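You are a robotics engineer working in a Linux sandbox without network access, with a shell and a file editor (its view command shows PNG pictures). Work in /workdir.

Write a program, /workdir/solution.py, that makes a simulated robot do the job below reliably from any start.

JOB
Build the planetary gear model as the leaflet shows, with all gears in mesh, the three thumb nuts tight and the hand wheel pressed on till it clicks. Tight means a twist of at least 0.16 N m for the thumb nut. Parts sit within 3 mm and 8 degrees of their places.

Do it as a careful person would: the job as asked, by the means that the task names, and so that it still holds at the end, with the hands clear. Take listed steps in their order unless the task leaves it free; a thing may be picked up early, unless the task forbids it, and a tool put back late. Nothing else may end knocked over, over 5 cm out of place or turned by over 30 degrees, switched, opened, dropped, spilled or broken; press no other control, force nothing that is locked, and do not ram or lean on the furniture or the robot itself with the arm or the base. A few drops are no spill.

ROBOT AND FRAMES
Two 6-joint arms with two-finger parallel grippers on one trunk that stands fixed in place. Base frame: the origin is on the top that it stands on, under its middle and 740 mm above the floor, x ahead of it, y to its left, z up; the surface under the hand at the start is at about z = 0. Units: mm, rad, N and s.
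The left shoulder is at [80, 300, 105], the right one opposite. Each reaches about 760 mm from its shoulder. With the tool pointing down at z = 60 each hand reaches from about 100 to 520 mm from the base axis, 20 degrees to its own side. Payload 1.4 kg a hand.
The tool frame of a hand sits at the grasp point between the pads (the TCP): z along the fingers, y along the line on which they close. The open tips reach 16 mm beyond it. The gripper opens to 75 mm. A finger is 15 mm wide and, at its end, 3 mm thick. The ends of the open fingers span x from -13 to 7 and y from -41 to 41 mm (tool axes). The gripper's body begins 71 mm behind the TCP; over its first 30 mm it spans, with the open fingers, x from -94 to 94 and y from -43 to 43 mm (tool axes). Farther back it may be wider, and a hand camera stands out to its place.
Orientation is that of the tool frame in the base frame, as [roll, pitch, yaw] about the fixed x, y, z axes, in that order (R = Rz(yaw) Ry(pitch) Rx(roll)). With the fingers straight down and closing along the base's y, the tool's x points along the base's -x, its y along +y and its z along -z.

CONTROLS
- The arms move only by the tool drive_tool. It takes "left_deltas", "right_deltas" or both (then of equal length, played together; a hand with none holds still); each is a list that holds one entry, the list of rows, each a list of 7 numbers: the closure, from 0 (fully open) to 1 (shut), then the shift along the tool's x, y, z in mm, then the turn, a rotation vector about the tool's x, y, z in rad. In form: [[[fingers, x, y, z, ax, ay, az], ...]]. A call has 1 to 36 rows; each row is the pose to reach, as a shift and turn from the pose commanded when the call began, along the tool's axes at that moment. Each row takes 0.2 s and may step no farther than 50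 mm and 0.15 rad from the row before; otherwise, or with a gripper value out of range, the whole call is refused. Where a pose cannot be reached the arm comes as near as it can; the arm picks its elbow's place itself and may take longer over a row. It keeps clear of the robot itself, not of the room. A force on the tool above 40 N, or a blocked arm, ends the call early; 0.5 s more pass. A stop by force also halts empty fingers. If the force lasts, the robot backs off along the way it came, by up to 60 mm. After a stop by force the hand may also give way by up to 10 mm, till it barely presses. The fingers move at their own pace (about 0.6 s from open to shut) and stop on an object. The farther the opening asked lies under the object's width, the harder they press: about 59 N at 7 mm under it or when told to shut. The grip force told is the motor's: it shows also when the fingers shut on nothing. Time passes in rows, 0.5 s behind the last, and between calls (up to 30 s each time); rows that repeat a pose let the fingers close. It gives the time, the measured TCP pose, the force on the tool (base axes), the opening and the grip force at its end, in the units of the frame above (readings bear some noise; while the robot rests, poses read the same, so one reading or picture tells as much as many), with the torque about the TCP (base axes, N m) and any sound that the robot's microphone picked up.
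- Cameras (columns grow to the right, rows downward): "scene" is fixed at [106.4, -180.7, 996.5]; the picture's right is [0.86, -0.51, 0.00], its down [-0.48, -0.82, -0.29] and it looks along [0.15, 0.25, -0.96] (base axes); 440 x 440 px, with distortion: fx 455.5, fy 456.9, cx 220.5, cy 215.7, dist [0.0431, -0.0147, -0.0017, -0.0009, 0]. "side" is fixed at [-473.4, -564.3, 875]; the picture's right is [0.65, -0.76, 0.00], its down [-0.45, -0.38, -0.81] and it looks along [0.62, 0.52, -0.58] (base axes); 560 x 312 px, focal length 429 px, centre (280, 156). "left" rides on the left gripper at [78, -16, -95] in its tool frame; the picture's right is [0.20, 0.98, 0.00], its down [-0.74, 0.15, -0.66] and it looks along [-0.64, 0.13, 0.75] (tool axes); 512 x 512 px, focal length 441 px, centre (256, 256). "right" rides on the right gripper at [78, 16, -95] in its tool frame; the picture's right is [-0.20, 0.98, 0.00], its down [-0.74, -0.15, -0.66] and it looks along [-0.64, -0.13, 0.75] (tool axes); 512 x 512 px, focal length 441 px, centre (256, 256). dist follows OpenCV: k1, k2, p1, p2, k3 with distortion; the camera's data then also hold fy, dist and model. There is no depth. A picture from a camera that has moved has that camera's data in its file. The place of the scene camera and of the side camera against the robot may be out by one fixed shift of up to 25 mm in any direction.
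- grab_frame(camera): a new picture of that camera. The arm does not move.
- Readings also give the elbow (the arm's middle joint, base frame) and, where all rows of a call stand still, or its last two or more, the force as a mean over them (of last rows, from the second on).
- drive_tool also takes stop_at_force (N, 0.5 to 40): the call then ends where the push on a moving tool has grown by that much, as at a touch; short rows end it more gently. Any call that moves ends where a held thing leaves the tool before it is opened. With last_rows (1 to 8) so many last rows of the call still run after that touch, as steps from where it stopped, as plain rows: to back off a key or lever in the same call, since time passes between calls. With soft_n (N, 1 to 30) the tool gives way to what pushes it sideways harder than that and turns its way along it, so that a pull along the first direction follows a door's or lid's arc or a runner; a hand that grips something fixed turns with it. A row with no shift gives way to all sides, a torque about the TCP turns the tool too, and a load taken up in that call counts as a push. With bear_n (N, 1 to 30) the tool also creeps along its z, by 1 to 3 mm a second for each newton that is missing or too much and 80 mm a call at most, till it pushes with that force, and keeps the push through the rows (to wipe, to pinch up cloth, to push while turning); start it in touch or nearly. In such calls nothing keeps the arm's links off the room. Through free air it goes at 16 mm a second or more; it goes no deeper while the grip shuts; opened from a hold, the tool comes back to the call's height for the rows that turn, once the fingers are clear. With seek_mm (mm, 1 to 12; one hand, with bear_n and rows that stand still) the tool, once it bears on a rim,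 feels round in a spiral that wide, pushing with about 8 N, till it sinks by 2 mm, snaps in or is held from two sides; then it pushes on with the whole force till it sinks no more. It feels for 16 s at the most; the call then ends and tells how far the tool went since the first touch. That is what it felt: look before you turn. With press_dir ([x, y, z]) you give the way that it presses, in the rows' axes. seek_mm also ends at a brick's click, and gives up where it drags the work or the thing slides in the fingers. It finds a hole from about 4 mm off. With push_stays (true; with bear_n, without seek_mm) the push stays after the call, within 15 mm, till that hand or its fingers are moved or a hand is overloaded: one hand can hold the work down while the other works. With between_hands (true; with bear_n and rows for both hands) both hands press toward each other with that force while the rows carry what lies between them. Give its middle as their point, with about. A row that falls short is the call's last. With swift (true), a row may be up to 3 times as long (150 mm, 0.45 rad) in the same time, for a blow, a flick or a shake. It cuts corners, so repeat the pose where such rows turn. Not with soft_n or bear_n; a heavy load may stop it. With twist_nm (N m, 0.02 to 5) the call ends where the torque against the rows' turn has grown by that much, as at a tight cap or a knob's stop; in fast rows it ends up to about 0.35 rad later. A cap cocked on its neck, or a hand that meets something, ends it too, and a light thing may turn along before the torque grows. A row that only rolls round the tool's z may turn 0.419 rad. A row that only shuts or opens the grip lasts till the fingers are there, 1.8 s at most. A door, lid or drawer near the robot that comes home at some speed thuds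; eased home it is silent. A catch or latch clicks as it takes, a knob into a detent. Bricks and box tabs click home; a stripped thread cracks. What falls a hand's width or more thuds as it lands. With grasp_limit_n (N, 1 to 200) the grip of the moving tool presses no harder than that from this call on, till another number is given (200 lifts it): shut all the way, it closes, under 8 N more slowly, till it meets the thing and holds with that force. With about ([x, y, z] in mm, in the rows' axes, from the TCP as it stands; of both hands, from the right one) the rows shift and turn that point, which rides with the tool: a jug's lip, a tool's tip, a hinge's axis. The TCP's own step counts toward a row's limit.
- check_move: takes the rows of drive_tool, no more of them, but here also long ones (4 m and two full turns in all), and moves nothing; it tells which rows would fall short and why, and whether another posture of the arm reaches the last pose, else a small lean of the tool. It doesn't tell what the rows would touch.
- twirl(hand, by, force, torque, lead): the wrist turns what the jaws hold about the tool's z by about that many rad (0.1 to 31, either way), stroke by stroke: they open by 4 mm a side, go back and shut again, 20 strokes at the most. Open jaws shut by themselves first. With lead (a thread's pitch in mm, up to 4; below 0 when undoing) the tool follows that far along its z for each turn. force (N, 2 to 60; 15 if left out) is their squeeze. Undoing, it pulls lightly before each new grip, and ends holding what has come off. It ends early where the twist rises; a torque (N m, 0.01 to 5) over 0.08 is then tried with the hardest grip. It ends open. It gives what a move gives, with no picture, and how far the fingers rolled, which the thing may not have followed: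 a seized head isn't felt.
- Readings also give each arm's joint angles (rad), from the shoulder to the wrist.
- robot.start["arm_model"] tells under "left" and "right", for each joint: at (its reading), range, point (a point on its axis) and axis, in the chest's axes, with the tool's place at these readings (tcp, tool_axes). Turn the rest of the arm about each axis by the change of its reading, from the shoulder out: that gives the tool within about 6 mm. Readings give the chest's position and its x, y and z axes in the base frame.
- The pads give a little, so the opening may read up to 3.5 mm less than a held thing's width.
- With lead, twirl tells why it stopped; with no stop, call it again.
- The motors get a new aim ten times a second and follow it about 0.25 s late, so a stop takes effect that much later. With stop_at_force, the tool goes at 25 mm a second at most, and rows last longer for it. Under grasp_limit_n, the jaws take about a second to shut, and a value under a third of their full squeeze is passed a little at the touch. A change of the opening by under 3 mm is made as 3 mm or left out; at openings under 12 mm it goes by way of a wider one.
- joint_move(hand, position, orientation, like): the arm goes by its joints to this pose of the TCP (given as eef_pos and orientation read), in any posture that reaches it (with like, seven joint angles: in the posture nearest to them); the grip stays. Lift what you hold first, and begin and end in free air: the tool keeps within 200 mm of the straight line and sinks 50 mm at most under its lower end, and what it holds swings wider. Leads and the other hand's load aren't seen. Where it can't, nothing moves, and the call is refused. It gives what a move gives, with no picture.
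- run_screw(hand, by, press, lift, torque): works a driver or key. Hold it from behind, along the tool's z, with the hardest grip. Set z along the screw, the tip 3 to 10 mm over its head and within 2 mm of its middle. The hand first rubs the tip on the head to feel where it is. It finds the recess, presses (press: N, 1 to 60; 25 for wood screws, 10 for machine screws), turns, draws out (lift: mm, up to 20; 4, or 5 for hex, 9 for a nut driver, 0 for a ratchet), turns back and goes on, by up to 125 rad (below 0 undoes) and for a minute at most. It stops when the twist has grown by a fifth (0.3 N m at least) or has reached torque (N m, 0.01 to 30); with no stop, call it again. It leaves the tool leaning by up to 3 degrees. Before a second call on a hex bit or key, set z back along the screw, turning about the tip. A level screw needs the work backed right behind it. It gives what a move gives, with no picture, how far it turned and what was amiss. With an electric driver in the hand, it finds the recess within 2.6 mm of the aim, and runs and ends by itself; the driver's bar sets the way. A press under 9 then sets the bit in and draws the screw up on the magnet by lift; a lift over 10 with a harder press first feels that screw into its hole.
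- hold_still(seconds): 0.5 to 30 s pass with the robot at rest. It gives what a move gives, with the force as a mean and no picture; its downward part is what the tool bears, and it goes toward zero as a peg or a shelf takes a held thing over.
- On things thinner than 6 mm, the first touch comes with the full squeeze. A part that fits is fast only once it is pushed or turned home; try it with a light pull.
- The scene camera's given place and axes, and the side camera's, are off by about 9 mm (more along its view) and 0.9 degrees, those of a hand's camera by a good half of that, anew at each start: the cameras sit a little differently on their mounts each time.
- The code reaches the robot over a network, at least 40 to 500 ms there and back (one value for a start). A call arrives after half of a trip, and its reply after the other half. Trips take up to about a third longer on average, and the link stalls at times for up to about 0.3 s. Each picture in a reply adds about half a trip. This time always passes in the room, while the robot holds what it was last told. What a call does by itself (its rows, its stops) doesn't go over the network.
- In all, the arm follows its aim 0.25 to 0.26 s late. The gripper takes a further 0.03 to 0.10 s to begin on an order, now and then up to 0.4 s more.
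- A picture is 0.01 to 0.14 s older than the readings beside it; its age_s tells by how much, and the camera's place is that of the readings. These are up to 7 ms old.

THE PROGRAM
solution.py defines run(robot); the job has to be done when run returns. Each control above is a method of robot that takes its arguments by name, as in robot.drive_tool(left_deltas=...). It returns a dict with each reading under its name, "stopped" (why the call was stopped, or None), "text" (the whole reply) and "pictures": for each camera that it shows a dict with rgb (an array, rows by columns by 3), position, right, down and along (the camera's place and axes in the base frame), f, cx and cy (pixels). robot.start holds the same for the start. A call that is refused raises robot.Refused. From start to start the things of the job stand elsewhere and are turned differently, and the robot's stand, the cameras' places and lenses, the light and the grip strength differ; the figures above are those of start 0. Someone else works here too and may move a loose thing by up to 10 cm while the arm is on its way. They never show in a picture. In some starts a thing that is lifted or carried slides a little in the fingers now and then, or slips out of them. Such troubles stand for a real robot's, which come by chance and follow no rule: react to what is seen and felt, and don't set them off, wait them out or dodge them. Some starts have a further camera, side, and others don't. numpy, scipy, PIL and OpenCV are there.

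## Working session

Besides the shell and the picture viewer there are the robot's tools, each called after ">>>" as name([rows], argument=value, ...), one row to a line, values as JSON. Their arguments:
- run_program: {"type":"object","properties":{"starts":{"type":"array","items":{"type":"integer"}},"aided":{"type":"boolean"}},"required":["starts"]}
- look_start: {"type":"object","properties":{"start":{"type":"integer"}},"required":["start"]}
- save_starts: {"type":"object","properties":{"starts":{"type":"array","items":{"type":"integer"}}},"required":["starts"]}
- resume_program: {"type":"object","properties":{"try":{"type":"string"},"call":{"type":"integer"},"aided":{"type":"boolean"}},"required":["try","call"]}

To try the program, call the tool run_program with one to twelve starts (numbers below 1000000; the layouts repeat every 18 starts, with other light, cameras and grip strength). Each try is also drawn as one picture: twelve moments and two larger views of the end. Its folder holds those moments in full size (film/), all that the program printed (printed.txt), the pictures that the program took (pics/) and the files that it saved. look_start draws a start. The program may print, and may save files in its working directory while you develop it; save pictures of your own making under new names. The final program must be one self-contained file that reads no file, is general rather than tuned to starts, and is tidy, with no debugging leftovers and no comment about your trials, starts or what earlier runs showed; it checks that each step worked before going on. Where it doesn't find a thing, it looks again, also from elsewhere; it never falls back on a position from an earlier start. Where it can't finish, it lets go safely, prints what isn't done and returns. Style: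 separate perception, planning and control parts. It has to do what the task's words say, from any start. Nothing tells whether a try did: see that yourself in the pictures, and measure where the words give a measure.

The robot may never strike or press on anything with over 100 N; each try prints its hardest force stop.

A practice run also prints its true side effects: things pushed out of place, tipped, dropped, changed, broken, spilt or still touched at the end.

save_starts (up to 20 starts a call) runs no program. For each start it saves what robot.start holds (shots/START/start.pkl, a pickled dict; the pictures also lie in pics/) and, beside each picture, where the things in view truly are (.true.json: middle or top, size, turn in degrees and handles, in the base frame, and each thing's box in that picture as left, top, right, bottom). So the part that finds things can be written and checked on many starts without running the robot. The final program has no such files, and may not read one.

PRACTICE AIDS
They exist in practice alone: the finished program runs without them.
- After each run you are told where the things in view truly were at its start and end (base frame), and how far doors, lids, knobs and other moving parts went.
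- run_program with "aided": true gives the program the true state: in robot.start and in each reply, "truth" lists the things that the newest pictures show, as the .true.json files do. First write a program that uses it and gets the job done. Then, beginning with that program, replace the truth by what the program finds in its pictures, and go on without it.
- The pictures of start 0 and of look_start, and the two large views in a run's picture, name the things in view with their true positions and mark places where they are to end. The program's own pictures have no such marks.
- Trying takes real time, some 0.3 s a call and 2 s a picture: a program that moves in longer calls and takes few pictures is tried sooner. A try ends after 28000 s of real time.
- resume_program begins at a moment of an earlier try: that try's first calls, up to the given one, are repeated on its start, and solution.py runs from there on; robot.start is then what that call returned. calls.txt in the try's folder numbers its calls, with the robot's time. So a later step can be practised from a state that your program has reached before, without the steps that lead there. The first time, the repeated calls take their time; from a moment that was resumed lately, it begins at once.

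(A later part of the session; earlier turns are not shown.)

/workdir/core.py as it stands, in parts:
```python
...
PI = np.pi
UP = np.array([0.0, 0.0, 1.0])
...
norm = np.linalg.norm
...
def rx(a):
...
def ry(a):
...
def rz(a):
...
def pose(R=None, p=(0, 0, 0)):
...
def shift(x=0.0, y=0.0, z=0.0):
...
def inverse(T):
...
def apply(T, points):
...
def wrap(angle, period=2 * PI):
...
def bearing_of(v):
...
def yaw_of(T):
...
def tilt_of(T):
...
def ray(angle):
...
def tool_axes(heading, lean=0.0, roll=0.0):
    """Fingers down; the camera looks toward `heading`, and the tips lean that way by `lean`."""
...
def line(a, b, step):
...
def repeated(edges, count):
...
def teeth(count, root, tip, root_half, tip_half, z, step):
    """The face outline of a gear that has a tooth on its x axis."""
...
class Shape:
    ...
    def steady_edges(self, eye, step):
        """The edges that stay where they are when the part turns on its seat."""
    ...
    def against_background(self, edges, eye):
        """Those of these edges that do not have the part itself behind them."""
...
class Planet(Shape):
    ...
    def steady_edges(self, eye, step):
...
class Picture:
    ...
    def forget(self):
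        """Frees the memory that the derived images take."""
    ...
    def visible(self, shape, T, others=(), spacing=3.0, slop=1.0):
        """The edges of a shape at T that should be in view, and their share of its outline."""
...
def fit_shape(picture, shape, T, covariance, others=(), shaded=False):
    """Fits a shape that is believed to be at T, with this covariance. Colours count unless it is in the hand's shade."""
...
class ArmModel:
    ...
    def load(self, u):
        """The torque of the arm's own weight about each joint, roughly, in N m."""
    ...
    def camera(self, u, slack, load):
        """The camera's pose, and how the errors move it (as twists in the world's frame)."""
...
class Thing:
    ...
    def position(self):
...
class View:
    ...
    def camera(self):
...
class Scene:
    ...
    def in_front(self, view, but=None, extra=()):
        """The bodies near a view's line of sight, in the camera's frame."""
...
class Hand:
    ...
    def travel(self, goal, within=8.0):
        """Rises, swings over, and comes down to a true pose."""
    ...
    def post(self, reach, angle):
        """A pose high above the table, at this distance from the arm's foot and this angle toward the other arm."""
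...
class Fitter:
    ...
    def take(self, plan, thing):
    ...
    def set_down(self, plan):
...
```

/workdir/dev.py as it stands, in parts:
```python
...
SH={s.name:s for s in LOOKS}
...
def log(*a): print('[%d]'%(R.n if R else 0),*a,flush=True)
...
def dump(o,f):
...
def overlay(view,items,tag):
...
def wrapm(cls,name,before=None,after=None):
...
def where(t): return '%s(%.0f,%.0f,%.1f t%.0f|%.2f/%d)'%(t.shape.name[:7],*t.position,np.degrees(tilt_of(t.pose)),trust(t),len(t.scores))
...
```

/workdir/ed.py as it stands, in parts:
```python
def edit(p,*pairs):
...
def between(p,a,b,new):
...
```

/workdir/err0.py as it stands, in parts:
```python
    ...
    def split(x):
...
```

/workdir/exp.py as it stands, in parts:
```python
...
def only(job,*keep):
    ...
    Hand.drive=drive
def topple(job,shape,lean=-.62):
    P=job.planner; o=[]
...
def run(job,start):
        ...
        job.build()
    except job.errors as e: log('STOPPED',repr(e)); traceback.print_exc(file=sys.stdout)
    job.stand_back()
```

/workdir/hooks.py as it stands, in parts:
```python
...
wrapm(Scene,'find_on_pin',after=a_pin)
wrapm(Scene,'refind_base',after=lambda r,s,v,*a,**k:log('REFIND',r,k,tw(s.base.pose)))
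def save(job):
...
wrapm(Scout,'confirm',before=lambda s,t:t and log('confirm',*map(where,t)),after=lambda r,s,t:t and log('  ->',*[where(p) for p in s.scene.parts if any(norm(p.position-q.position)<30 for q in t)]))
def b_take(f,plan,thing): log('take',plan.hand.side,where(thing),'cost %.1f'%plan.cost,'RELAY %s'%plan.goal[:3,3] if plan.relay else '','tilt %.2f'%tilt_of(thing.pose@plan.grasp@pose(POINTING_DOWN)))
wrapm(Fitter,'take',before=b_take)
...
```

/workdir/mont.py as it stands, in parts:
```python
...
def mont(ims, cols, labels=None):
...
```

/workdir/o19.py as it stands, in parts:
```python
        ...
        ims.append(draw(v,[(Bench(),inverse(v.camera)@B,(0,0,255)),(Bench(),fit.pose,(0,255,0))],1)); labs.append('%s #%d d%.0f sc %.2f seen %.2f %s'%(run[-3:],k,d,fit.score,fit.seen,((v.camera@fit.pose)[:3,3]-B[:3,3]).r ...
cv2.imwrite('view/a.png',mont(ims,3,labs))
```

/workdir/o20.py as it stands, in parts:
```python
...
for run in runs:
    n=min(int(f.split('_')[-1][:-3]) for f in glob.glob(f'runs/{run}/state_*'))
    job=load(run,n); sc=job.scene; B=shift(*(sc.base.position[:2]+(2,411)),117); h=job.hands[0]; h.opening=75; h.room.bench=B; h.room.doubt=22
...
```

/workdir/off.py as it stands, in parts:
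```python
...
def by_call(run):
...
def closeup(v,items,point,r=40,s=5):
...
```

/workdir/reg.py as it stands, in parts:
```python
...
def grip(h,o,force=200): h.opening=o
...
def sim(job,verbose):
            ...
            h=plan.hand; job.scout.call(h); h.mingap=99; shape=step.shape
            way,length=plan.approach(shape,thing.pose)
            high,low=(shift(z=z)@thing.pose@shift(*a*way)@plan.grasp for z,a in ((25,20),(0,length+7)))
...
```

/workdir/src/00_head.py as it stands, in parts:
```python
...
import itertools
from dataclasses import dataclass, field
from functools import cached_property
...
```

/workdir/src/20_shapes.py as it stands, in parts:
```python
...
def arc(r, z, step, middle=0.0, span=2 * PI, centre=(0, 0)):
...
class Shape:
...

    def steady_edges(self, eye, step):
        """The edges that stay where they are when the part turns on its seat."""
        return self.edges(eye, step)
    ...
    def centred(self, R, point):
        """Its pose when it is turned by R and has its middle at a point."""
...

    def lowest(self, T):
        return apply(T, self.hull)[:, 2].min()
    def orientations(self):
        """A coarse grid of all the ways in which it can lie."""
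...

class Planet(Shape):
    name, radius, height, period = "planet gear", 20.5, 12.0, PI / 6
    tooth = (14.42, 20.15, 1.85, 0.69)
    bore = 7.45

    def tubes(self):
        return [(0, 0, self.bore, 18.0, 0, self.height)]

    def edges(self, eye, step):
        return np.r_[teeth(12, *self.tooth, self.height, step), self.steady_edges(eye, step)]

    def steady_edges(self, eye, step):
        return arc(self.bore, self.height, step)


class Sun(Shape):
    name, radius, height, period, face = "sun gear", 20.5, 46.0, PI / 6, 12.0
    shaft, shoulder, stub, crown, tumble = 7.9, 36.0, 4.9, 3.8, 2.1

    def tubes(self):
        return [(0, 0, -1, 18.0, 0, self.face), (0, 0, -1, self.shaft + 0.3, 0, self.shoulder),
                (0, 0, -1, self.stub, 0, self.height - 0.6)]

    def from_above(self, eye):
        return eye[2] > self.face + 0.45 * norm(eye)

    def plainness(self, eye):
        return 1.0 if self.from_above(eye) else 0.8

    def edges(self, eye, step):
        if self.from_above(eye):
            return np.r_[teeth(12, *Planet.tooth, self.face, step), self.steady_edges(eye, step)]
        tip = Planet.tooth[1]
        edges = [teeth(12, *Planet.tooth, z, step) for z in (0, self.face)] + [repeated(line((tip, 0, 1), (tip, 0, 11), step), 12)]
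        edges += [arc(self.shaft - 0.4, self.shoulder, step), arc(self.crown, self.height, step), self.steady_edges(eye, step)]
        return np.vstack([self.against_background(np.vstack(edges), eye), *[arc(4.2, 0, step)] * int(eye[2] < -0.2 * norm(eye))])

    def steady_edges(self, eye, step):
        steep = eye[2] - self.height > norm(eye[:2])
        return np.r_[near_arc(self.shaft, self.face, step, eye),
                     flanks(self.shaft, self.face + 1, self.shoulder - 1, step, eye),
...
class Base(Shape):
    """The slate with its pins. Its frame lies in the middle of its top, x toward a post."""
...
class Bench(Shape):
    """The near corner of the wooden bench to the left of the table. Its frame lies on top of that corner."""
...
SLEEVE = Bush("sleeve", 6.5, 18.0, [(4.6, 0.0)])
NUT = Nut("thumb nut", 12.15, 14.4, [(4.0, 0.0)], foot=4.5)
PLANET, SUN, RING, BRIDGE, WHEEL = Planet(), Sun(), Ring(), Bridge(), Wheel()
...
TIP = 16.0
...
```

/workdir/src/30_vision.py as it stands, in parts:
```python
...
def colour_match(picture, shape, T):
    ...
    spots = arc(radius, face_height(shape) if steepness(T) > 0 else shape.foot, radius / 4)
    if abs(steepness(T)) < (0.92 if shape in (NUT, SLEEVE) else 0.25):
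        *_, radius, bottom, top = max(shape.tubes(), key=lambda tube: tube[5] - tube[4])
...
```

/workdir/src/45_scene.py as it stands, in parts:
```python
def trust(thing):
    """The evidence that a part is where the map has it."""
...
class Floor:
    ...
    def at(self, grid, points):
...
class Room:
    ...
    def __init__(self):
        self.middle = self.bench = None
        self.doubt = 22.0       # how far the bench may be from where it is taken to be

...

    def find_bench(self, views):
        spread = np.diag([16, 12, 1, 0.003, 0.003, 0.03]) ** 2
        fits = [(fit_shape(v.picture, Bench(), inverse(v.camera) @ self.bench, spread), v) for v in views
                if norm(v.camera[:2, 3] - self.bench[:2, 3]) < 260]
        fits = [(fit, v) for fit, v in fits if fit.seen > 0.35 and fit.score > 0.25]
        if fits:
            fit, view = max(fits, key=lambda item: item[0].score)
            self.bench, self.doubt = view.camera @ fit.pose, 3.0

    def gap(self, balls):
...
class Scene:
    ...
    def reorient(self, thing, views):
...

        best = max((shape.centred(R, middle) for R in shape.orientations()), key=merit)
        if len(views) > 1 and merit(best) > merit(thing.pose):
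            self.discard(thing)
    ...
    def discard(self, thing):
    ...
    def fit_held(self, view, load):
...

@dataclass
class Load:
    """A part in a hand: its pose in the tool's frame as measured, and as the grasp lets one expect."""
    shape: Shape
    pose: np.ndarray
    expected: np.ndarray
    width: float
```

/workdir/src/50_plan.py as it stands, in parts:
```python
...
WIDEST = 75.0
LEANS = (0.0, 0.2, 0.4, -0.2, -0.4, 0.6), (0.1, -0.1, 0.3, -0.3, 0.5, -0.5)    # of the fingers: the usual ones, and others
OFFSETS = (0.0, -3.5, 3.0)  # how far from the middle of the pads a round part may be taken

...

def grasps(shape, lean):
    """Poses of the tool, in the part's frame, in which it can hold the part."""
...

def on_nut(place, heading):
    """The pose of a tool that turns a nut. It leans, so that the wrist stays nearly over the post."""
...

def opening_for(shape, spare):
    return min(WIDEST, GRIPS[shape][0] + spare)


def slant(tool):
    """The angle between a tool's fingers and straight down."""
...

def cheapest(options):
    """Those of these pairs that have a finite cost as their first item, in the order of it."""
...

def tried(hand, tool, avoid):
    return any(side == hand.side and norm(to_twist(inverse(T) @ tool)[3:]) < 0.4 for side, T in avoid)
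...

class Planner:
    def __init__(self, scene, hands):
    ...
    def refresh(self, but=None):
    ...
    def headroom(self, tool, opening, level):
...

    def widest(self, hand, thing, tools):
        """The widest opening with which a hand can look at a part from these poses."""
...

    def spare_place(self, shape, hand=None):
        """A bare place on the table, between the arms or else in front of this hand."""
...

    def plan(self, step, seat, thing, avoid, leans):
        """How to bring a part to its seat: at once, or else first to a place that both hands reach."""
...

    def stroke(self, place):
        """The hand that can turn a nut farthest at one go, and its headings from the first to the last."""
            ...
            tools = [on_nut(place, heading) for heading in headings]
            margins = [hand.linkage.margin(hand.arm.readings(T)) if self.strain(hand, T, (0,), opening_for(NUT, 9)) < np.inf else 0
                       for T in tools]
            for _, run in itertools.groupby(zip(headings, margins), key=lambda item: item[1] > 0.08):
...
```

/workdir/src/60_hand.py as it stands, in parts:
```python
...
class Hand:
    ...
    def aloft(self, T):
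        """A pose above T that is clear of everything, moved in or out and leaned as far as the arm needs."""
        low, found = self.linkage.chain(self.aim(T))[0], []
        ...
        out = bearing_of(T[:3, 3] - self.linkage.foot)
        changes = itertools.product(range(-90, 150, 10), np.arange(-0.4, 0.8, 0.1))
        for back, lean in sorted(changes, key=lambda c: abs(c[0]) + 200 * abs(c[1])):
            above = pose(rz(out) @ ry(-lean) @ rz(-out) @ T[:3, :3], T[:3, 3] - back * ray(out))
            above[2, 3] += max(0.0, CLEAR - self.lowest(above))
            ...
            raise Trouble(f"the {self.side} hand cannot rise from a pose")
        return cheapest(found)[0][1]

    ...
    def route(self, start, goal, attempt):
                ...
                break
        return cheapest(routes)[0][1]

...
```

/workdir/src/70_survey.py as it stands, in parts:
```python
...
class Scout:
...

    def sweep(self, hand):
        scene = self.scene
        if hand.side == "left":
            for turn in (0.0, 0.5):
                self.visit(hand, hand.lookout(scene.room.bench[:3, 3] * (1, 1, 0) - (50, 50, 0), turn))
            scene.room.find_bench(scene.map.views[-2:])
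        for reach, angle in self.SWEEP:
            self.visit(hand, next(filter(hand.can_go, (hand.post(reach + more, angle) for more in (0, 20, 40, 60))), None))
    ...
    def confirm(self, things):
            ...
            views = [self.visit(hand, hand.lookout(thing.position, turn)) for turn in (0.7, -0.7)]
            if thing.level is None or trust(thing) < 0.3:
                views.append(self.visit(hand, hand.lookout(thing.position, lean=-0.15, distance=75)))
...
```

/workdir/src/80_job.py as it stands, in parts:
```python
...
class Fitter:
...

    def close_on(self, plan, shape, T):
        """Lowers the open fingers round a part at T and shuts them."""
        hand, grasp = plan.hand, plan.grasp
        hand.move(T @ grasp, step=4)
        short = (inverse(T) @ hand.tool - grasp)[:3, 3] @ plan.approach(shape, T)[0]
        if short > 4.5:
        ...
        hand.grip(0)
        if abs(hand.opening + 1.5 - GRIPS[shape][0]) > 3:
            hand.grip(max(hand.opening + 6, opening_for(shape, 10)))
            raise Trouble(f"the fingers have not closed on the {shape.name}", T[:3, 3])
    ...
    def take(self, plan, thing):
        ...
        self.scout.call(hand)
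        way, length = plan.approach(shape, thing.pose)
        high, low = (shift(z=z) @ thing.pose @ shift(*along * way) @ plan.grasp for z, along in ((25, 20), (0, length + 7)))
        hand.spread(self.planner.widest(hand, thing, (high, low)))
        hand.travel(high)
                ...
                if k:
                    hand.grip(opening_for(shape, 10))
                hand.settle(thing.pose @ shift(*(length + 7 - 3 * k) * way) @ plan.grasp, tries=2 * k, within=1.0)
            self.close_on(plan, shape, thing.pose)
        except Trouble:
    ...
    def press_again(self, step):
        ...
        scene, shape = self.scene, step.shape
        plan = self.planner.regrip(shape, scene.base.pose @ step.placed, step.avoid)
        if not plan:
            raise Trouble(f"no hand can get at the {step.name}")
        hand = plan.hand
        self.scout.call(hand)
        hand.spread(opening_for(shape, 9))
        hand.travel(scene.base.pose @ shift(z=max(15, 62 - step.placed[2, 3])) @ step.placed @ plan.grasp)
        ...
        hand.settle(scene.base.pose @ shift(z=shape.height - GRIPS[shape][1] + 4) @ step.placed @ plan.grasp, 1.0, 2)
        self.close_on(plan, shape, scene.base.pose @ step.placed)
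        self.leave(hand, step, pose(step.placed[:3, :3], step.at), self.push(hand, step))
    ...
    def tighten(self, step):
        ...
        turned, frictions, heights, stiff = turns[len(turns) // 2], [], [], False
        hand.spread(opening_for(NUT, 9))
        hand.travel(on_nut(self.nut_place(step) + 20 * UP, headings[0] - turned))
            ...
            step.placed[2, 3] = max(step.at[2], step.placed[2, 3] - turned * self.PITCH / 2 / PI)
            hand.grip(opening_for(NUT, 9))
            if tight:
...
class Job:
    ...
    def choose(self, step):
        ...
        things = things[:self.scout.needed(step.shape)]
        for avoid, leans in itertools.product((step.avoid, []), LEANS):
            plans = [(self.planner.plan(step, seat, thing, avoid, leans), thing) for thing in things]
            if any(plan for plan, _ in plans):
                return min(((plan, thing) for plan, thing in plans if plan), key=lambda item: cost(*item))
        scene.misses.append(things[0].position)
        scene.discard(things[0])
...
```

```bash
cd /workdir && cp -r src old/src_1700 && cat > e.py <<'EOF'
from ed import *
edit('src/00_head.py',('dataclass, field','dataclass, field, replace'))
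P='src/50_plan.py'
edit(P,('''LEANS = (0.0, 0.2, 0.4, -0.2, -0.4, 0.6), (0.1, -0.1, 0.3, -0.3, 0.5, -0.5)    # of the fingers: the usual ones, and others
''',''))
between(P,'def grasps(shape, lean):','def on_nut','''def grasp_at(point, tips, heading, lean):
    """The pose of a tool whose pads close on the upright line through a point, with their tips at this height."""
    return pose(tool_axes(heading, lean), point + (tips + 4 + 5 * abs(np.sin(lean))) * UP) @ shift(0.5, 0, 4 - TIP)


def plain_grasps(shape, lean):
    """Poses of the tool, in the part's frame, in which it can hold the part; each with the width between the pads."""
    width, tips = GRIPS[shape]
    if shape is RING:
        places = [(58.75 * ray(a), a + s * PI / 2) for a in np.arange(0.5, 36, 2) * PI / 18 for s in (1, -1)]
    elif shape is BRIDGE:
        places = [((47 - width / 2) * ray(a), a + s * PI / 2) for a in np.arange(3) * shape.period for s in (1, -1)]
    elif shape is PLANET:
        places = [(-1.5 * ray(a), a) for a in np.arange(0.5, 12) * PI / 6]
    else:
        places = [(np.zeros(3), a) for a in np.arange(24) * PI / 12]
    return [(grasp_at(point, tips, heading, lean), width) for point, heading in places]


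def tooth_grasps(shape, lean):
    """Grasps off the middle of a gear, by the tips of two teeth, that will do to get it out of a tight place."""
    tip = Planet.tooth[1]
    return [(grasp_at((tip * np.sin(a) + 4) * ray(heading), 2.0, heading, lean), 2 * tip * np.cos(a) + 1)
            for a in (PI / 6, PI / 4) for heading in a + np.arange(12) * PI / 6 if shape in (SUN, PLANET)]


# The kinds of grasp and the leans of the fingers, in the order in which they are tried.
STYLES = ((plain_grasps, (0.0, 0.2, 0.4, -0.2, -0.4, 0.6)), (plain_grasps, (0.1, -0.1, 0.3, -0.3, 0.5, -0.5)),
          (tooth_grasps, (0.0, -0.2, 0.2, -0.4)))


''')
edit(P,('''def opening_for(shape, spare):
    return min(WIDEST, GRIPS[shape][0] + spare)


''',''),('''OFFSETS = (0.0, -3.5, 3.0) ''','''AT_NUT = 33.0               # the opening with which the fingers move round a nut
OFFSETS = (0.0, -3.5, 3.0) '''))
between(P,'def cheapest(options):','def tried','''def cheapest(plans):
    """Those of these plans that can be carried out, the best first."""
    return sorted((plan for plan in plans if plan.cost < np.inf), key=lambda plan: plan.cost)


''')
between(P,'@dataclass\nclass Plan:','class Planner','''@dataclass
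class Plan:
    hand: "Hand"
    shape: Shape
    grasp: np.ndarray       # the tool in the part's frame
    width: float            # of the part between the pads
    cost: float = 0.0
    goal: np.ndarray = None     # the part in the world, where it is to go
    relay: bool = False     # whether the goal is only a place on the table

    def opening(self, spare=10.0):
        return min(WIDEST, self.width + spare)

    def approach(self, T):
        """The way by which the open fingers come to the part at T, in its frame: its direction and its length."""
        if slant(self.grasp) < 0.65:
            return UP, self.shape.height - GRIPS[self.shape][1]
        return T[2, :3], self.shape.radius + 4


''')
between(P,'    def widest(self','    def spare_place','''    def widest(self, plan, thing, tools):
        """The widest opening with which a hand can look at a part from these poses."""
        self.refresh(but=thing)
        for opening in np.arange(WIDEST, plan.opening(), -10):
            if all(self.strain(plan.hand, T, (0,), opening + 8) + self.crowding(plan.hand, T, opening + 8) < np.inf for T in tools):
                return opening
        return plan.opening()

    def rated(self, plan, T, lifts, spare=10.0, bound=np.inf):
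        """The cost of a plan with that of holding its part at T added; infinite if it would pass the bound."""
        tool, opening = T @ plan.grasp, plan.opening(spare)
        cost = plan.cost + self.strain(plan.hand, tool, lifts, opening)
        return cost + self.crowding(plan.hand, tool, opening) if cost < bound else np.inf

    def picks(self, hand, thing, lean, avoid, grasps=plain_grasps):
        """Plans for a hand to take a part, the best first."""
        shape, plans = thing.shape, []
        by_round_side = grasps is plain_grasps and (shape is SUN or not shape.period)
        for offset, (grasp, width) in itertools.product(OFFSETS if by_round_side else (0.0,), grasps(shape, lean)):
            if offset and cheapest(plans)[3:]:
                break
            tool = thing.pose @ grasp @ shift(offset)
            raised = max(0.0, 1.2 - self.headroom(tool, min(WIDEST, width + 10), thing.level))
            if raised < 6 and slant(tool) < 0.7 and not tried(hand, tool, avoid):
                cost = 0.5 * (raised + abs(offset)) + 3 * abs(lean) + 2 * slant(tool) ** 2
                plan = Plan(hand, shape, shift(z=raised) @ grasp @ shift(offset), width, cost)
                plans.append(replace(plan, cost=self.rated(plan, thing.pose, (0, 45))))
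        return cheapest(plans)

    def put(self, plan, seat, lift):
        """Completes a plan with the best turn of its part on a seat."""
        best, period = replace(plan, cost=np.inf), plan.shape.period
        for turn in np.arange(0, 2 * PI - 0.01, max(period, PI / 18) if period else PI / 12):
            goal = seat @ pose(rz(turn))
            tool = goal @ plan.grasp
            if abs(wrap(bearing_of(-tool[:3, 0]) - bearing_of(tool[:3, 3] - plan.hand.linkage.foot))) < 2.2:
                cost = self.rated(plan, goal, (0, lift), 7, best.cost)
                best = replace(plan, cost=cost, goal=goal) if cost < best.cost else best
        return best

    def transfers(self, thing, seat, lift, avoid, grasps, leans):
        """Plans for one hand or the other to bring a part to a seat, the best first."""
        plans = []
        for hand, lean in itertools.product(self.hands, leans):
            for plan in self.picks(hand, thing, lean, avoid, grasps)[:4 if thing.shape in (RING, BRIDGE) else 1]:
                if not plans or plan.cost < plans[0].cost:
                    plans = cheapest([*plans, self.put(plan, seat, lift)])
        return plans

    def side_picks(self, hand, thing, avoid):
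        """Plans to take a part that lies on its side or its top across its widest place, leaning toward the end that belongs up."""
        shape, plans = thing.shape, []
        body = PLANET if shape is SUN else shape
        middle, width = apply(thing.pose, body.middle), GRIPS[body][0]
        ways = np.arange(12) * PI / 6 if tilt_of(thing.pose) > 3 else np.array([0, PI])
        ways = ways + bearing_of(thing.pose[:3, 0 if len(ways) > 2 else 2]) + PI / 12 * (len(ways) > 2)
        for way, lean, offset in itertools.product(ways, (0.75, 0.68, 0.6, 0.4, 0.25, 0.1, -0.1, -0.25, -0.4, -0.52, -0.6), OFFSETS):
            tool = pose(tool_axes(way, lean), middle) @ shift(0.5 + offset, 0, 4 - TIP)
            raised = max(0.0, 1.0 - self.headroom(tool, width + 10, 0))
            grasp = inverse(thing.pose) @ shift(z=raised) @ tool
            if raised < 4 and not tried(hand, tool, avoid):
                plan = Plan(hand, shape, grasp, width, 0.5 * (raised + abs(offset)) + 8 * shape.askew(slant(grasp)), relay=True)
                plans.append(replace(plan, cost=self.rated(plan, thing.pose, (0, 45))))
        return cheapest(plans)

    def stand(self, plan):
        """Completes a plan with the best way to put its part on the table, as nearly upright as the grasp allows."""
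        shape, place = plan.shape, self.spare_place(plan.shape, plan.hand)
        best = replace(plan, cost=np.inf, goal=place)
        for heading, lean in itertools.product(np.arange(24) * PI / 12, (0, 0.2, 0.4, 0.6, 0.7, 0.78, -0.2, -0.4, -0.52, -0.6)):
            T = shape.centred(tool_axes(heading, lean) @ plan.grasp[:3, :3].T, place[:3, 3])
            T = shift(z=-min(shape.lowest(T), self.headroom(T @ plan.grasp, plan.opening(8), 0) - 2.5)) @ T
            cost = self.rated(replace(plan, cost=plan.cost + 10 * shape.askew(tilt_of(T))), T, (0, 30, 60), 8, best.cost)
            best = replace(plan, cost=cost, goal=T) if cost < best.cost else best
        return best

''')
between(P,'    def plan(self, step','    def stroke','''    def plan(self, step, seat, thing, avoid, grasps, leans):
        """Plans to bring a part to its seat: at once, or else first to a place that both hands reach. The best comes first."""
        self.refresh(but=thing)
        lift = max(step.entry, Base.post_top) + 12 - step.at[2]
        plans = self.transfers(thing, seat, lift, avoid, grasps, leans[:4]) if grasps is plain_grasps else []
        spare = self.spare_place(step.shape)
        if (not plans or plans[0].cost > 6) and norm(spare[:2, 3] - thing.position[:2]) > 70:
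            plans += [replace(plan, cost=plan.cost + 4, relay=True) for plan in self.transfers(thing, spare, 30, avoid, grasps, leans)]
        if not plans and tilt_of(thing.pose) > 0.6 and thing.shape.radius < 30:
            plans = [self.stand(plan) for hand in self.hands for plan in self.side_picks(hand, thing, avoid)[:2]]
        return cheapest(plans)

    def put_aside(self, hand):
        """Where a hand can put down what it holds."""
        self.refresh()
        return self.stand(Plan(hand, hand.load.shape, inverse(hand.load.pose), hand.load.width, relay=True))

    def regrips(self, shape, T, avoid):
        """Plans to get hold of a part that is on its pin, the best first."""
        self.refresh()
        return cheapest(plan for hand in self.hands for lean in (0.0, 0.2) for plan in self.picks(hand, Thing(shape, T), lean, avoid))

''')
edit(P,('''if self.strain(hand, T, (0,), opening_for(NUT, 9)) < np.inf else 0
                       for T in tools]''','''if self.strain(hand, T, (0,), AT_NUT) < np.inf else 0 for T in tools]'''))
edit('src/20_shapes.py',('''    def lowest(self, T):''','''    def askew(self, tilt):
        """How far it is from upright at this tilt."""
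        return min(tilt, PI - tilt) if self.tumble <= PI / 2 else tilt

    def lowest(self, T):'''))
J='src/80_job.py'
edit(J,('''    def close_on(self, plan, shape, T):
        """Lowers the open fingers round a part at T and shuts them."""
        hand, grasp = plan.hand, plan.grasp''','''    def close_on(self, plan, T):
        """Lowers the open fingers round a part at T and shuts them."""
        hand, shape, grasp = plan.hand, plan.shape, plan.grasp'''),
('plan.approach(shape, T)[0]','plan.approach(T)[0]'),
('''GRIPS[shape][0]) > 3:
            hand.grip(max(hand.opening + 6, opening_for(shape, 10)))''','''plan.width) > 3:
            hand.grip(max(hand.opening + 6, plan.opening()))'''),
('plan.approach(shape, thing.pose)','plan.approach(thing.pose)'),('widest(hand, thing,','widest(plan, thing,'),
('''                    hand.grip(opening_for(shape, 10))''','''                    hand.grip(plan.opening())'''),
('self.close_on(plan, shape, thing.pose)','self.close_on(plan, thing.pose)'),
('''        plan = self.planner.regrip(shape, scene.base.pose @ step.placed, step.avoid)
        if not plan:
            raise Trouble(f"no hand can get at the {step.name}")
        hand = plan.hand''','''        plans = self.planner.regrips(shape, scene.base.pose @ step.placed, step.avoid)
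        if not plans:
            raise Trouble(f"no hand can get at the {step.name}")
        plan, hand = plans[0], plans[0].hand'''),
('hand.spread(opening_for(shape, 9))','hand.spread(plan.opening(9))'),
('self.close_on(plan, shape, scene.base','self.close_on(plan, scene.base'),
('hand.spread(opening_for(NUT, 9))','hand.spread(AT_NUT)'),('hand.grip(opening_for(NUT, 9))','hand.grip(AT_NUT)'),
('''        for avoid, leans in itertools.product((step.avoid, []), LEANS):
            plans = [(self.planner.plan(step, seat, thing, avoid, leans), thing) for thing in things]
            if any(plan for plan, _ in plans):
                return min(((plan, thing) for plan, thing in plans if plan), key=lambda item: cost(*item))
''','''        for avoid, style in itertools.product((step.avoid, []), STYLES):
            plans = [(plan, thing) for thing in things for plan in self.planner.plan(step, seat, thing, avoid, *style)]
            if plans:
                return min(plans, key=lambda item: cost(*item))
'''))
H='src/60_hand.py'
edit(H,('''        changes = itertools.product(range(-90, 150, 10), np.arange(-0.4, 0.8, 0.1))
        for back, lean in sorted(changes, key=lambda c: abs(c[0]) + 200 * abs(c[1])):
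            above = pose(rz(out) @ ry(-lean) @ rz(-out) @ T[:3, :3], T[:3, 3] - back * ray(out))''','''        turns = (0.0, 0.25, -0.25) if abs(self.aim(T)[5]) > self.linkage.high[5] - 0.15 else (0.0,)
        changes = itertools.product(range(-90, 150, 10), np.arange(-0.4, 0.8, 0.1), turns)
        for back, lean, turn in sorted(changes, key=lambda c: np.abs(c) @ (1, 200, 200)):
            above = pose(rz(out) @ ry(-lean) @ rz(turn - out) @ T[:3, :3], T[:3, 3] - back * ray(out))'''),
('return cheapest(found)[0][1]','return min(found, key=lambda item: item[0])[1]'),
('return cheapest(routes)[0][1]','return min(routes, key=lambda item: item[0])[1]'),
('moved in or out and leaned as far','moved in or out, leaned and turned as far'))
S='src/70_survey.py'
edit(S,('''            for turn in (0.0, 0.5):
                self.visit(hand, hand.lookout(scene.room.bench[:3, 3] * (1, 1, 0) - (50, 50, 0), turn))
            scene.room.find_bench(scene.map.views[-2:])
''','''            self.measure_bench(hand)
'''),('''    def sweep(self, hand):
        scene = self.scene
''','''    def measure_bench(self, hand):
        room = self.scene.room
        room.place(self.scene.base.position)
        for turn in (-0.5, 0.3, -0.2, 0.6):
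            view = self.visit(hand, hand.lookout(room.bench[:3, 3] - 25 * UP, turn, 0.3, distance=140))
            if view and room.find_bench(view):
                return

    def sweep(self, hand):
'''))
edit('src/45_scene.py',('''    def find_bench(self, views):
        spread = np.diag([16, 12, 1, 0.003, 0.003, 0.03]) ** 2
        fits = [(fit_shape(v.picture, Bench(), inverse(v.camera) @ self.bench, spread), v) for v in views
                if norm(v.camera[:2, 3] - self.bench[:2, 3]) < 260]
        fits = [(fit, v) for fit, v in fits if fit.seen > 0.35 and fit.score > 0.25]
        if fits:
            fit, view = max(fits, key=lambda item: item[0].score)
            self.bench, self.doubt = view.camera @ fit.pose, 3.0
''','''    def find_bench(self, view):
        """Measures where the bench stands. Tells whether the view shows it."""
        fit = fit_shape(view.picture, Bench(), inverse(view.camera) @ self.bench, np.diag([14, 12, 2, 0.005, 0.005, 0.03]) ** 2)
        if fit.seen < 0.5 or fit.score < 0.3:
            return False
        self.bench, self.doubt = view.camera @ fit.pose, 4.0
        return True
'''),('self.doubt = 22.0 ','self.doubt = 16.0 '))
EOF
python3 e.py && python3 build.py && python3 lint.py; grep -n "opening_for\|grasps(\|LEANS" hooks.py exp.py reg.py dev.py
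```

```text
unused globals set()
unknown attrs {'Refused', 'start', 'hold_still', 'drive_tool', 'grab_frame', '__dict__'}
unused attrs {'y', 'k'}
long lines []
reg.py:26:            w=P.widest(h,thing,(high,low)); h.spread(w); h.travel(high); h.move(low); h.grip(opening_for(shape,10)); h.move(thing.pose@plan.grasp)
```

```bash
cd /workdir && sed -i 's/plan.approach(shape,thing.pose)/plan.approach(thing.pose)/; s/P.widest(h,thing/P.widest(plan,thing/; s/opening_for(shape,10)/plan.opening()/' reg.py && cat > o21.py <<'EOF'
from off import *
from mont import mont
import pickle
data=[]
for run in sorted(glob.glob('runs/04[3]_*')+glob.glob('runs/039_*')):
    run=run[5:]; n=min(int(f.split('_')[-1][:-3]) for f in glob.glob(f'runs/{run}/state_*'))
    job=load(run,n); sc=job.scene; suns=[t for t in sc.parts if t.shape is SUN]
    if not suns:
        n2=[int(l[1:l.index(']')]) for l in open(f'runs/{run}/log.txt') if 'take' in l and 'sun gea' in l][0]; suns=[t for t in load(run,n2).scene.parts if t.shape is SUN]
    t=max(suns,key=trust)
    for c,f in by_call(run).items():
        if c>n: continue
        v=view(job,f)
        if v.u is None: continue
        T=inverse(v.camera)@t.pose
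        if T[2,3]<30 or norm(T[:3,3])>min(430,v.camera[2,3]/.3): continue
        others=[(s,P) for s,P in sc.in_front(v) if s is not SUN]
        if v.picture.visible(SUN,T,others)[1]<.6: continue
        v.picture.forget(); data.append((run,c,v.picture,T,[(s.name,P) for s,P in others if s is not sc.model]))
pickle.dump(data,open('sun.pkl','wb')); print(len(data))
EOF
python3 o21.py; cat > o22.py <<'EOF'
from off import *
from mont import mont
import pickle,sys
data=pickle.load(open('sun.pkl','rb'))
def sil(self,eye,step,bottom=True):
    tip = Planet.tooth[1]
    edges = [teeth(12, *Planet.tooth, z, step) for z in (0, self.face)] + [repeated(line((tip, 0, 1), (tip, 0, 11), step), 12)]
    edges += [arc(self.shaft - 0.4, self.shoulder, step), arc(self.crown, self.height, step), self.steady_edges(eye, step)]
    return self.against_background(np.vstack(edges), eye)
old=Sun.edges
def top_teeth(self,eye,step): return teeth(12, *Planet.tooth, self.face, step)
def mix(self,eye,step): return np.r_[top_teeth(self,eye,step), self.against_background(np.r_[self.steady_edges(eye, step),arc(self.shaft - 0.4, self.shoulder, step)],eye)]
M={'old':old,'sil':sil,'teeth':top_teeth,'mix':mix}
Sun.plainness=lambda s,e:1
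R={k:[] for k in M}; ims=[]; labs=[]
for i,(run,c,pic,T,others) in enumerate(data):
    others=[(SH[s],P) for s,P in others]; fs={}
    for k,m in M.items():
        Sun.edges=m; fs[k]=fit_shape(pic,SUN,T,np.diag([2,2,2,.02,.02,.05])**2,others); R[k].append(fs[k].score)
    if fs['old'].score<.5 and len(ims)<24:
        Sun.edges=old
        class V: picture=pic
        ims.append(closeup(V,[(SUN,fs['old'].pose)],apply(T,SUN.middle*.6),int(14000/norm(T[:3,3])),3)); ims[-1]=cv2.resize(ims[-1],(300,300)); labs.append(run[-3:]+' '+' '.join('%.2f'%f.score for f in fs.values()))
    pic.forget()
for k,v in R.items(): print(k,np.percentile(v,[5,10,25,50,75,90]).round(2))
cv2.imwrite('view/a.png',mont(ims,6,labs))
EOF
python3 o22.py
```

```text
128
old [0.47 0.5  0.57 0.62 0.66 0.71]
sil [0.39 0.41 0.44 0.47 0.5  0.53]
teeth [0.52 0.54 0.6  0.66 0.71 0.75]
mix [0.53 0.55 0.62 0.67 0.71 0.74]
```

View /workdir/view/a.png

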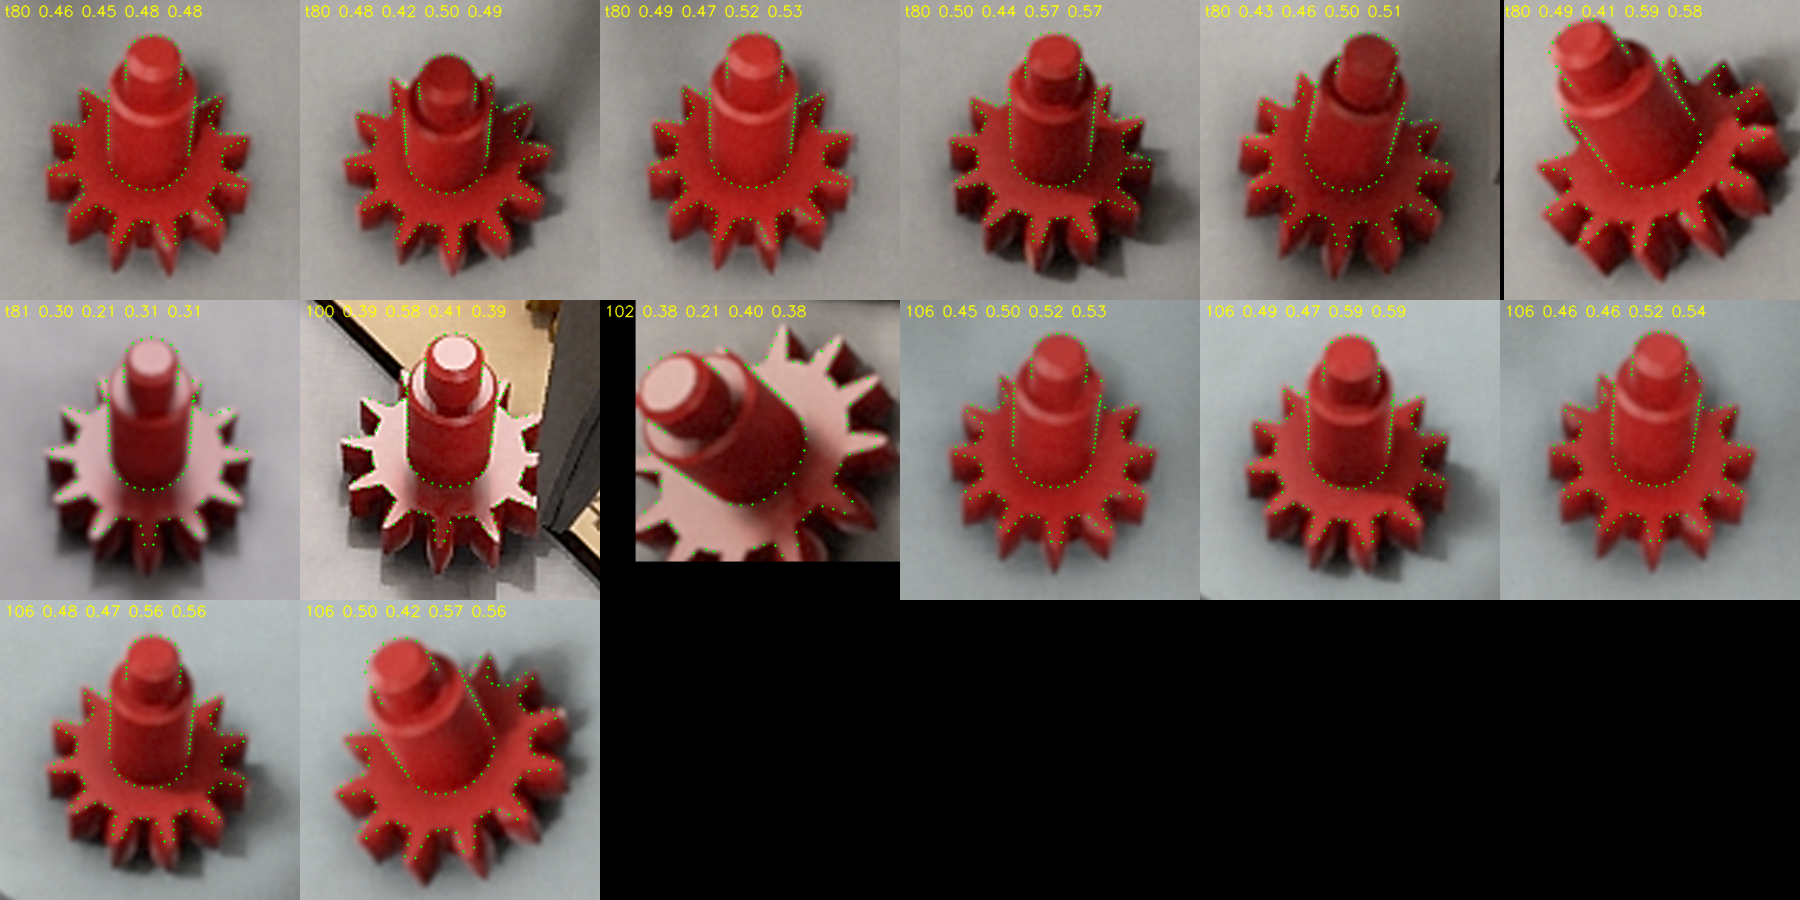

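```bash
cd /workdir && cat > e.py <<'EOF'
from ed import *
S='src/20_shapes.py'
between(S,'class Planet(Shape):','    def steady_edges(self, eye, step):\n        steep','''class Planet(Shape):
    name, radius, height, period, tumble = "planet gear", 20.5, 12.0, PI / 6, PI
    tooth = (14.42, 20.15, 1.85, 0.69)
    bore, pocket = 7.45, 11.1

    def tubes(self):
        return [(0, 0, self.bore, 18.0, 0, self.height)]

    def edge_on(self, eye):
        return abs(eye[2] - self.height / 2) < 0.2 * norm(eye)

    def plainness(self, eye):
        return 0.8 if self.edge_on(eye) else 1.0

    def all_teeth(self, step):
        tips = repeated(line((self.tooth[1], 0, 1), (self.tooth[1], 0, self.height - 1), step), 12)
        return np.vstack([teeth(12, *self.tooth, z, step) for z in (0, self.height)] + [tips])

    def edges(self, eye, step):
        if self.edge_on(eye):
            return self.against_background(self.all_teeth(step), eye)
        radius, z = (self.bore, self.height) if eye[2] > 0 else (self.pocket, 0)
        return np.r_[teeth(12, *self.tooth, z, step), arc(radius, z, step)]

    def steady_edges(self, eye, step):
        return arc(self.bore, self.height, step)


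class Sun(Shape):
    name, radius, height, period, face = "sun gear", 20.5, 46.0, PI / 6, 12.0
    shaft, shoulder, stub, crown, tumble = 7.9, 36.0, 4.9, 3.8, 2.1

    def tubes(self):
        return [(0, 0, -1, 18.0, 0, self.face), (0, 0, -1, self.shaft + 0.3, 0, self.shoulder),
                (0, 0, -1, self.stub, 0, self.height - 0.6)]

    def plainness(self, eye):
        return 0.8

    def edges(self, eye, step):
        if eye[2] > self.face + 0.45 * norm(eye):
            return np.r_[teeth(12, *Planet.tooth, self.face, step), self.steady_edges(eye, step)]
        edges = np.r_[PLANET.all_teeth(step), arc(self.shaft - 0.4, self.shoulder, step), arc(self.crown, self.height, step),
                      self.steady_edges(eye, step)]
        return np.vstack([self.against_background(edges, eye), *[arc(4.2, 0, step)] * int(eye[2] < -0.2 * norm(eye))])

''')
edit('src/30_vision.py',('0.92 if shape in (NUT, SLEEVE)','0.92 if shape in (NUT, SLEEVE, SUN)'))
edit('src/45_scene.py',('''        best = max((shape.centred(R, middle) for R in shape.orientations()), key=merit)
''','''        turned_over = [thing.pose[:3, :3] @ rx(PI)] * (shape.tumble == PI)
        best = max((shape.centred(R, middle) for R in shape.orientations() + turned_over), key=merit)
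'''))
edit('src/70_survey.py',('''            if thing.level is None or trust(thing) < 0.3:''','''            if thing.level is None or trust(thing) < 0.3 or thing.shape.tumble == PI:'''))
edit('src/50_plan.py',('''        ways = np.arange(12) * PI / 6 if tilt_of(thing.pose) > 3 else np.array([0, PI])
        ways = ways + bearing_of(thing.pose[:3, 0 if len(ways) > 2 else 2]) + PI / 12 * (len(ways) > 2)
''','''        flat = np.sin(tilt_of(thing.pose)) < 0.14
        ways = yaw_of(thing.pose) + np.arange(0.5, 12) * PI / 6 if flat else bearing_of(thing.pose[:3, 2]) + np.array([0, PI])
'''))
s=open('exp.py').read()
i=s.index('def topple'); j=s.index('MODE=')
s=s[:i]+'''class Done(BaseException): pass
def topple(job,shape,passes):
    """practice the recovery: turn a part over with the righting moves, then forget it"""
    P,sc=job.planner,job.scene; keep=Shape.askew
    t=min((t for t in sc.parts if t.shape is shape),key=lambda t:norm(t.position[:2]-(220,150)))
    for x in [x for x in sc.parts if x.shape is shape and x is not t]: x.scores={}; sc.misses+=[x.position]*3
    Shape.askew=lambda s,tilt:PI-tilt
    for k in range(passes+1):
        if tilt_of(t.pose)>(1.2,2.4)[passes-1] or passes==1 and shape is WHEEL and tilt_of(t.pose)>.6: break
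        P.refresh(t); plan=cheapest([P.stand(p) for h in job.hands for p in P.side_picks(h,t,[])[:2]])[0]
        log('TOPPLE',where(t),'-> %.0f'%np.degrees(tilt_of(plan.goal))); job.fitter.take(plan,t); job.fitter.set_down(plan)
        t=min((t for t in sc.parts if t.shape is shape),key=lambda t:norm(t.position-plan.goal[:3,3]))
    Shape.askew=keep; log('TOPPLED',where(t)); hooks.save(job)
def stop_at_mount():
    def mount(f,step,plan):
        h=plan.hand; h.travel(h.post(200,20)); f.scene.fit_held(f.scout.look(h),h.load); log('HELD UPRIGHT',step.name); raise Done
    Fitter.mount=mount
'''+s[j:]
s=s.replace("    except job.errors as e: log","    except Done: pass\n    except job.errors as e: log")
open('exp.py','w').write(s)
edit('hooks.py',("'RELAY %s'%plan.goal[:3,3] if","'RELAY %s t%.0f w%.0f'%(plan.goal[:3,3],np.degrees(tilt_of(plan.goal)),plan.width) if"),
("wrapm(Scene,'refind_base'","wrapm(Room,'find_bench',after=lambda r,room,v:(log('BENCH',r,room.bench[:2,3]-room.middle,'%.2f'%fit_shape(v.picture,Bench(),inverse(v.camera)@room.bench,np.eye(6)*1e-6).score),overlay(v,[(Bench(),inverse(v.camera)@room.bench,(0,255,0))],'bench')))\nwrapm(Scene,'refind_base'"))
EOF
python3 e.py && python3 build.py && python3 lint.py && cat > case.py <<'EOF'
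stop_at_mount()
C={101:(SUN,1),108:(NUT,1),109:(NUT,2),111:(WHEEL,2),112:(PLANET,1),114:(PLANET,2)}
if start==105: only(job,'sun')
elif start==102:
    only(job,'planet gear on post 1')
    for x in [x for x in job.scene.parts if x.shape is PLANET and x.position[1]<540]: job.scene.discard(x)
else:
    shape,n=C[start]; job.steps[:]=[s for s in job.steps if s.shape is shape][:1]
    if not getattr(job,'toppled',0): job.toppled=1; topple(job,shape,n)
EOF
echo short > mode.txt; (python3 reg.py 043_start105:130 043_start102:172 043_start104:110 039_start72:132 > r1.txt 2>&1 &  python3 reg.py  039_start79:114 039_start84:129 043_start100:122 043_start107:122 > r2.txt 2>&1; wait); cat r1.txt r2.txt | grep -v " no:"
```

```text
unused globals set()
unknown attrs {'__dict__', 'grab_frame', 'drive_tool', 'start', 'Refused', 'hold_still'}
unused attrs {'y', 'k'}
long lines []
15 043_start105 [281. 210.  25.] 20
  
   spL:1.5 spL:1.4 spL:1.6 spL:1.8 beL:1.7 beL:1.8 beL:2.1 suL:7.2>/G-7 suL:1.6 plL:1.3 plL:1.5 plL:2.6/w65/G9 riL:1.6 slL:2.6 slL:2.9 slL:3.3 brL:1.7 thL:2.4 [22] thL:2.7 [22] thL:3.4 [22] haL:3.3
   19s
12 043_start102 [276. 198.  25.] 20
  
   spL:1.4 spL:1.6 spR:5.9>/w65/G8 spL:1.4 spR:7.3> spL:1.4 beL:1.6 beL:1.7 beL:2.0 suL:1.8 plL:1.3 plL:1.3 plL:8.1>/G-0 plL:1.7 riL:1.6/G9 slL:2.7 slL:3.2 slR:5.0> slL:2.3 brL:1.5 thL:2.1 [22] thL:2.5 [22] thL:3.3 [22] haL:4.3
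   22s
14 043_start104 [318. -53.  25.] 20
  
   spR:1.5 spR:1.7 spR:1.6 spR:1.5 beR:1.9 beR:1.8 beR:1.6 suL:2.8 plL:2.7 plL:1.8 plL:8.5>/G-3 plR:1.2 riL:1.9 slR:2.8 slR:2.8 slR:2.6/w65 brL:2.2 thR:2.6/G10 [22] thR:2.7 [22] thR:2.6 [22] haR:2.1
   14s
0 039_start72 [324. 153.  25.] 20
  
   spL:1.4 spL:1.7 spL:2.1 spR:3.0 beL:1.8 beL:2.2 beR:3.0 suL:1.7 plL:1.3 plL:1.2 plL:5.6/w65/G7 riL:1.4 slL:2.9 slL:3.8 slR:4.1 brL:1.5 thR:5.5> thL:1.5 [22] thR:5.6> thL:1.4 [22] thR:11.0>/w34 thL:1.6 [22] haR:6.4> haL:2.1
   21s
7 039_start79 [256. 132.  25.] 20
  
   spL:1.6 spL:1.9 spR:5.0> spL:1.4 spR:2.2 beL:1.7 beL:2.1 beR:2.3 suL:1.5 plL:1.4 plL:1.5 plL:3.6 riL:1.5 slL:2.6 slL:3.1 slR:3.2 brL:1.9 thL:2.7 [22] thL:3.5 [22] thR:2.6 [22] haR:2.8
   17s
12 039_start84 [273. 199.  25.] 20
  
   spL:1.4 spL:1.6 spR:5.7>/w65/G7 spL:1.4 spR:6.9> spL:1.4 beL:1.6 beL:1.7 beL:2.0 suL:1.8 plL:1.3 plL:1.3 plL:9.7>/w65/G5 plL:1.7 riL:1.6 slL:2.6 slL:3.2 slR:5.0> slL:2.3 brL:1.4 thL:2.0 [22] thL:2.5 [22] thL:3.3 [22] haL:3.9
   21s
Traceback (most recent call last):
  File "/workdir/reg.py", line 40, in <module>
    run,n=a.split(':'); job=load(run,int(n)); t=time.time()
                            ~~~~^^^^^^^^^^^^
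  File "/workdir/off.py", line 7, in load
    def load(run,n): return undump(f'/workdir/runs/{run}/state_{n}.gz')
                            ~~~~~~^^^^^^^^^^^^^^^^^^^^^^^^^^^^^^^^^^^^^
  File "/workdir/dev.py", line 34, in undump
    with gzip.open(f,'rb') as g: return U(g).load()
         ~~~~~~~~~^^^^^^^^
FileNotFoundError: [Errno 2] No such file or directory: '/workdir/runs/043_start100/state_122.gz'
```

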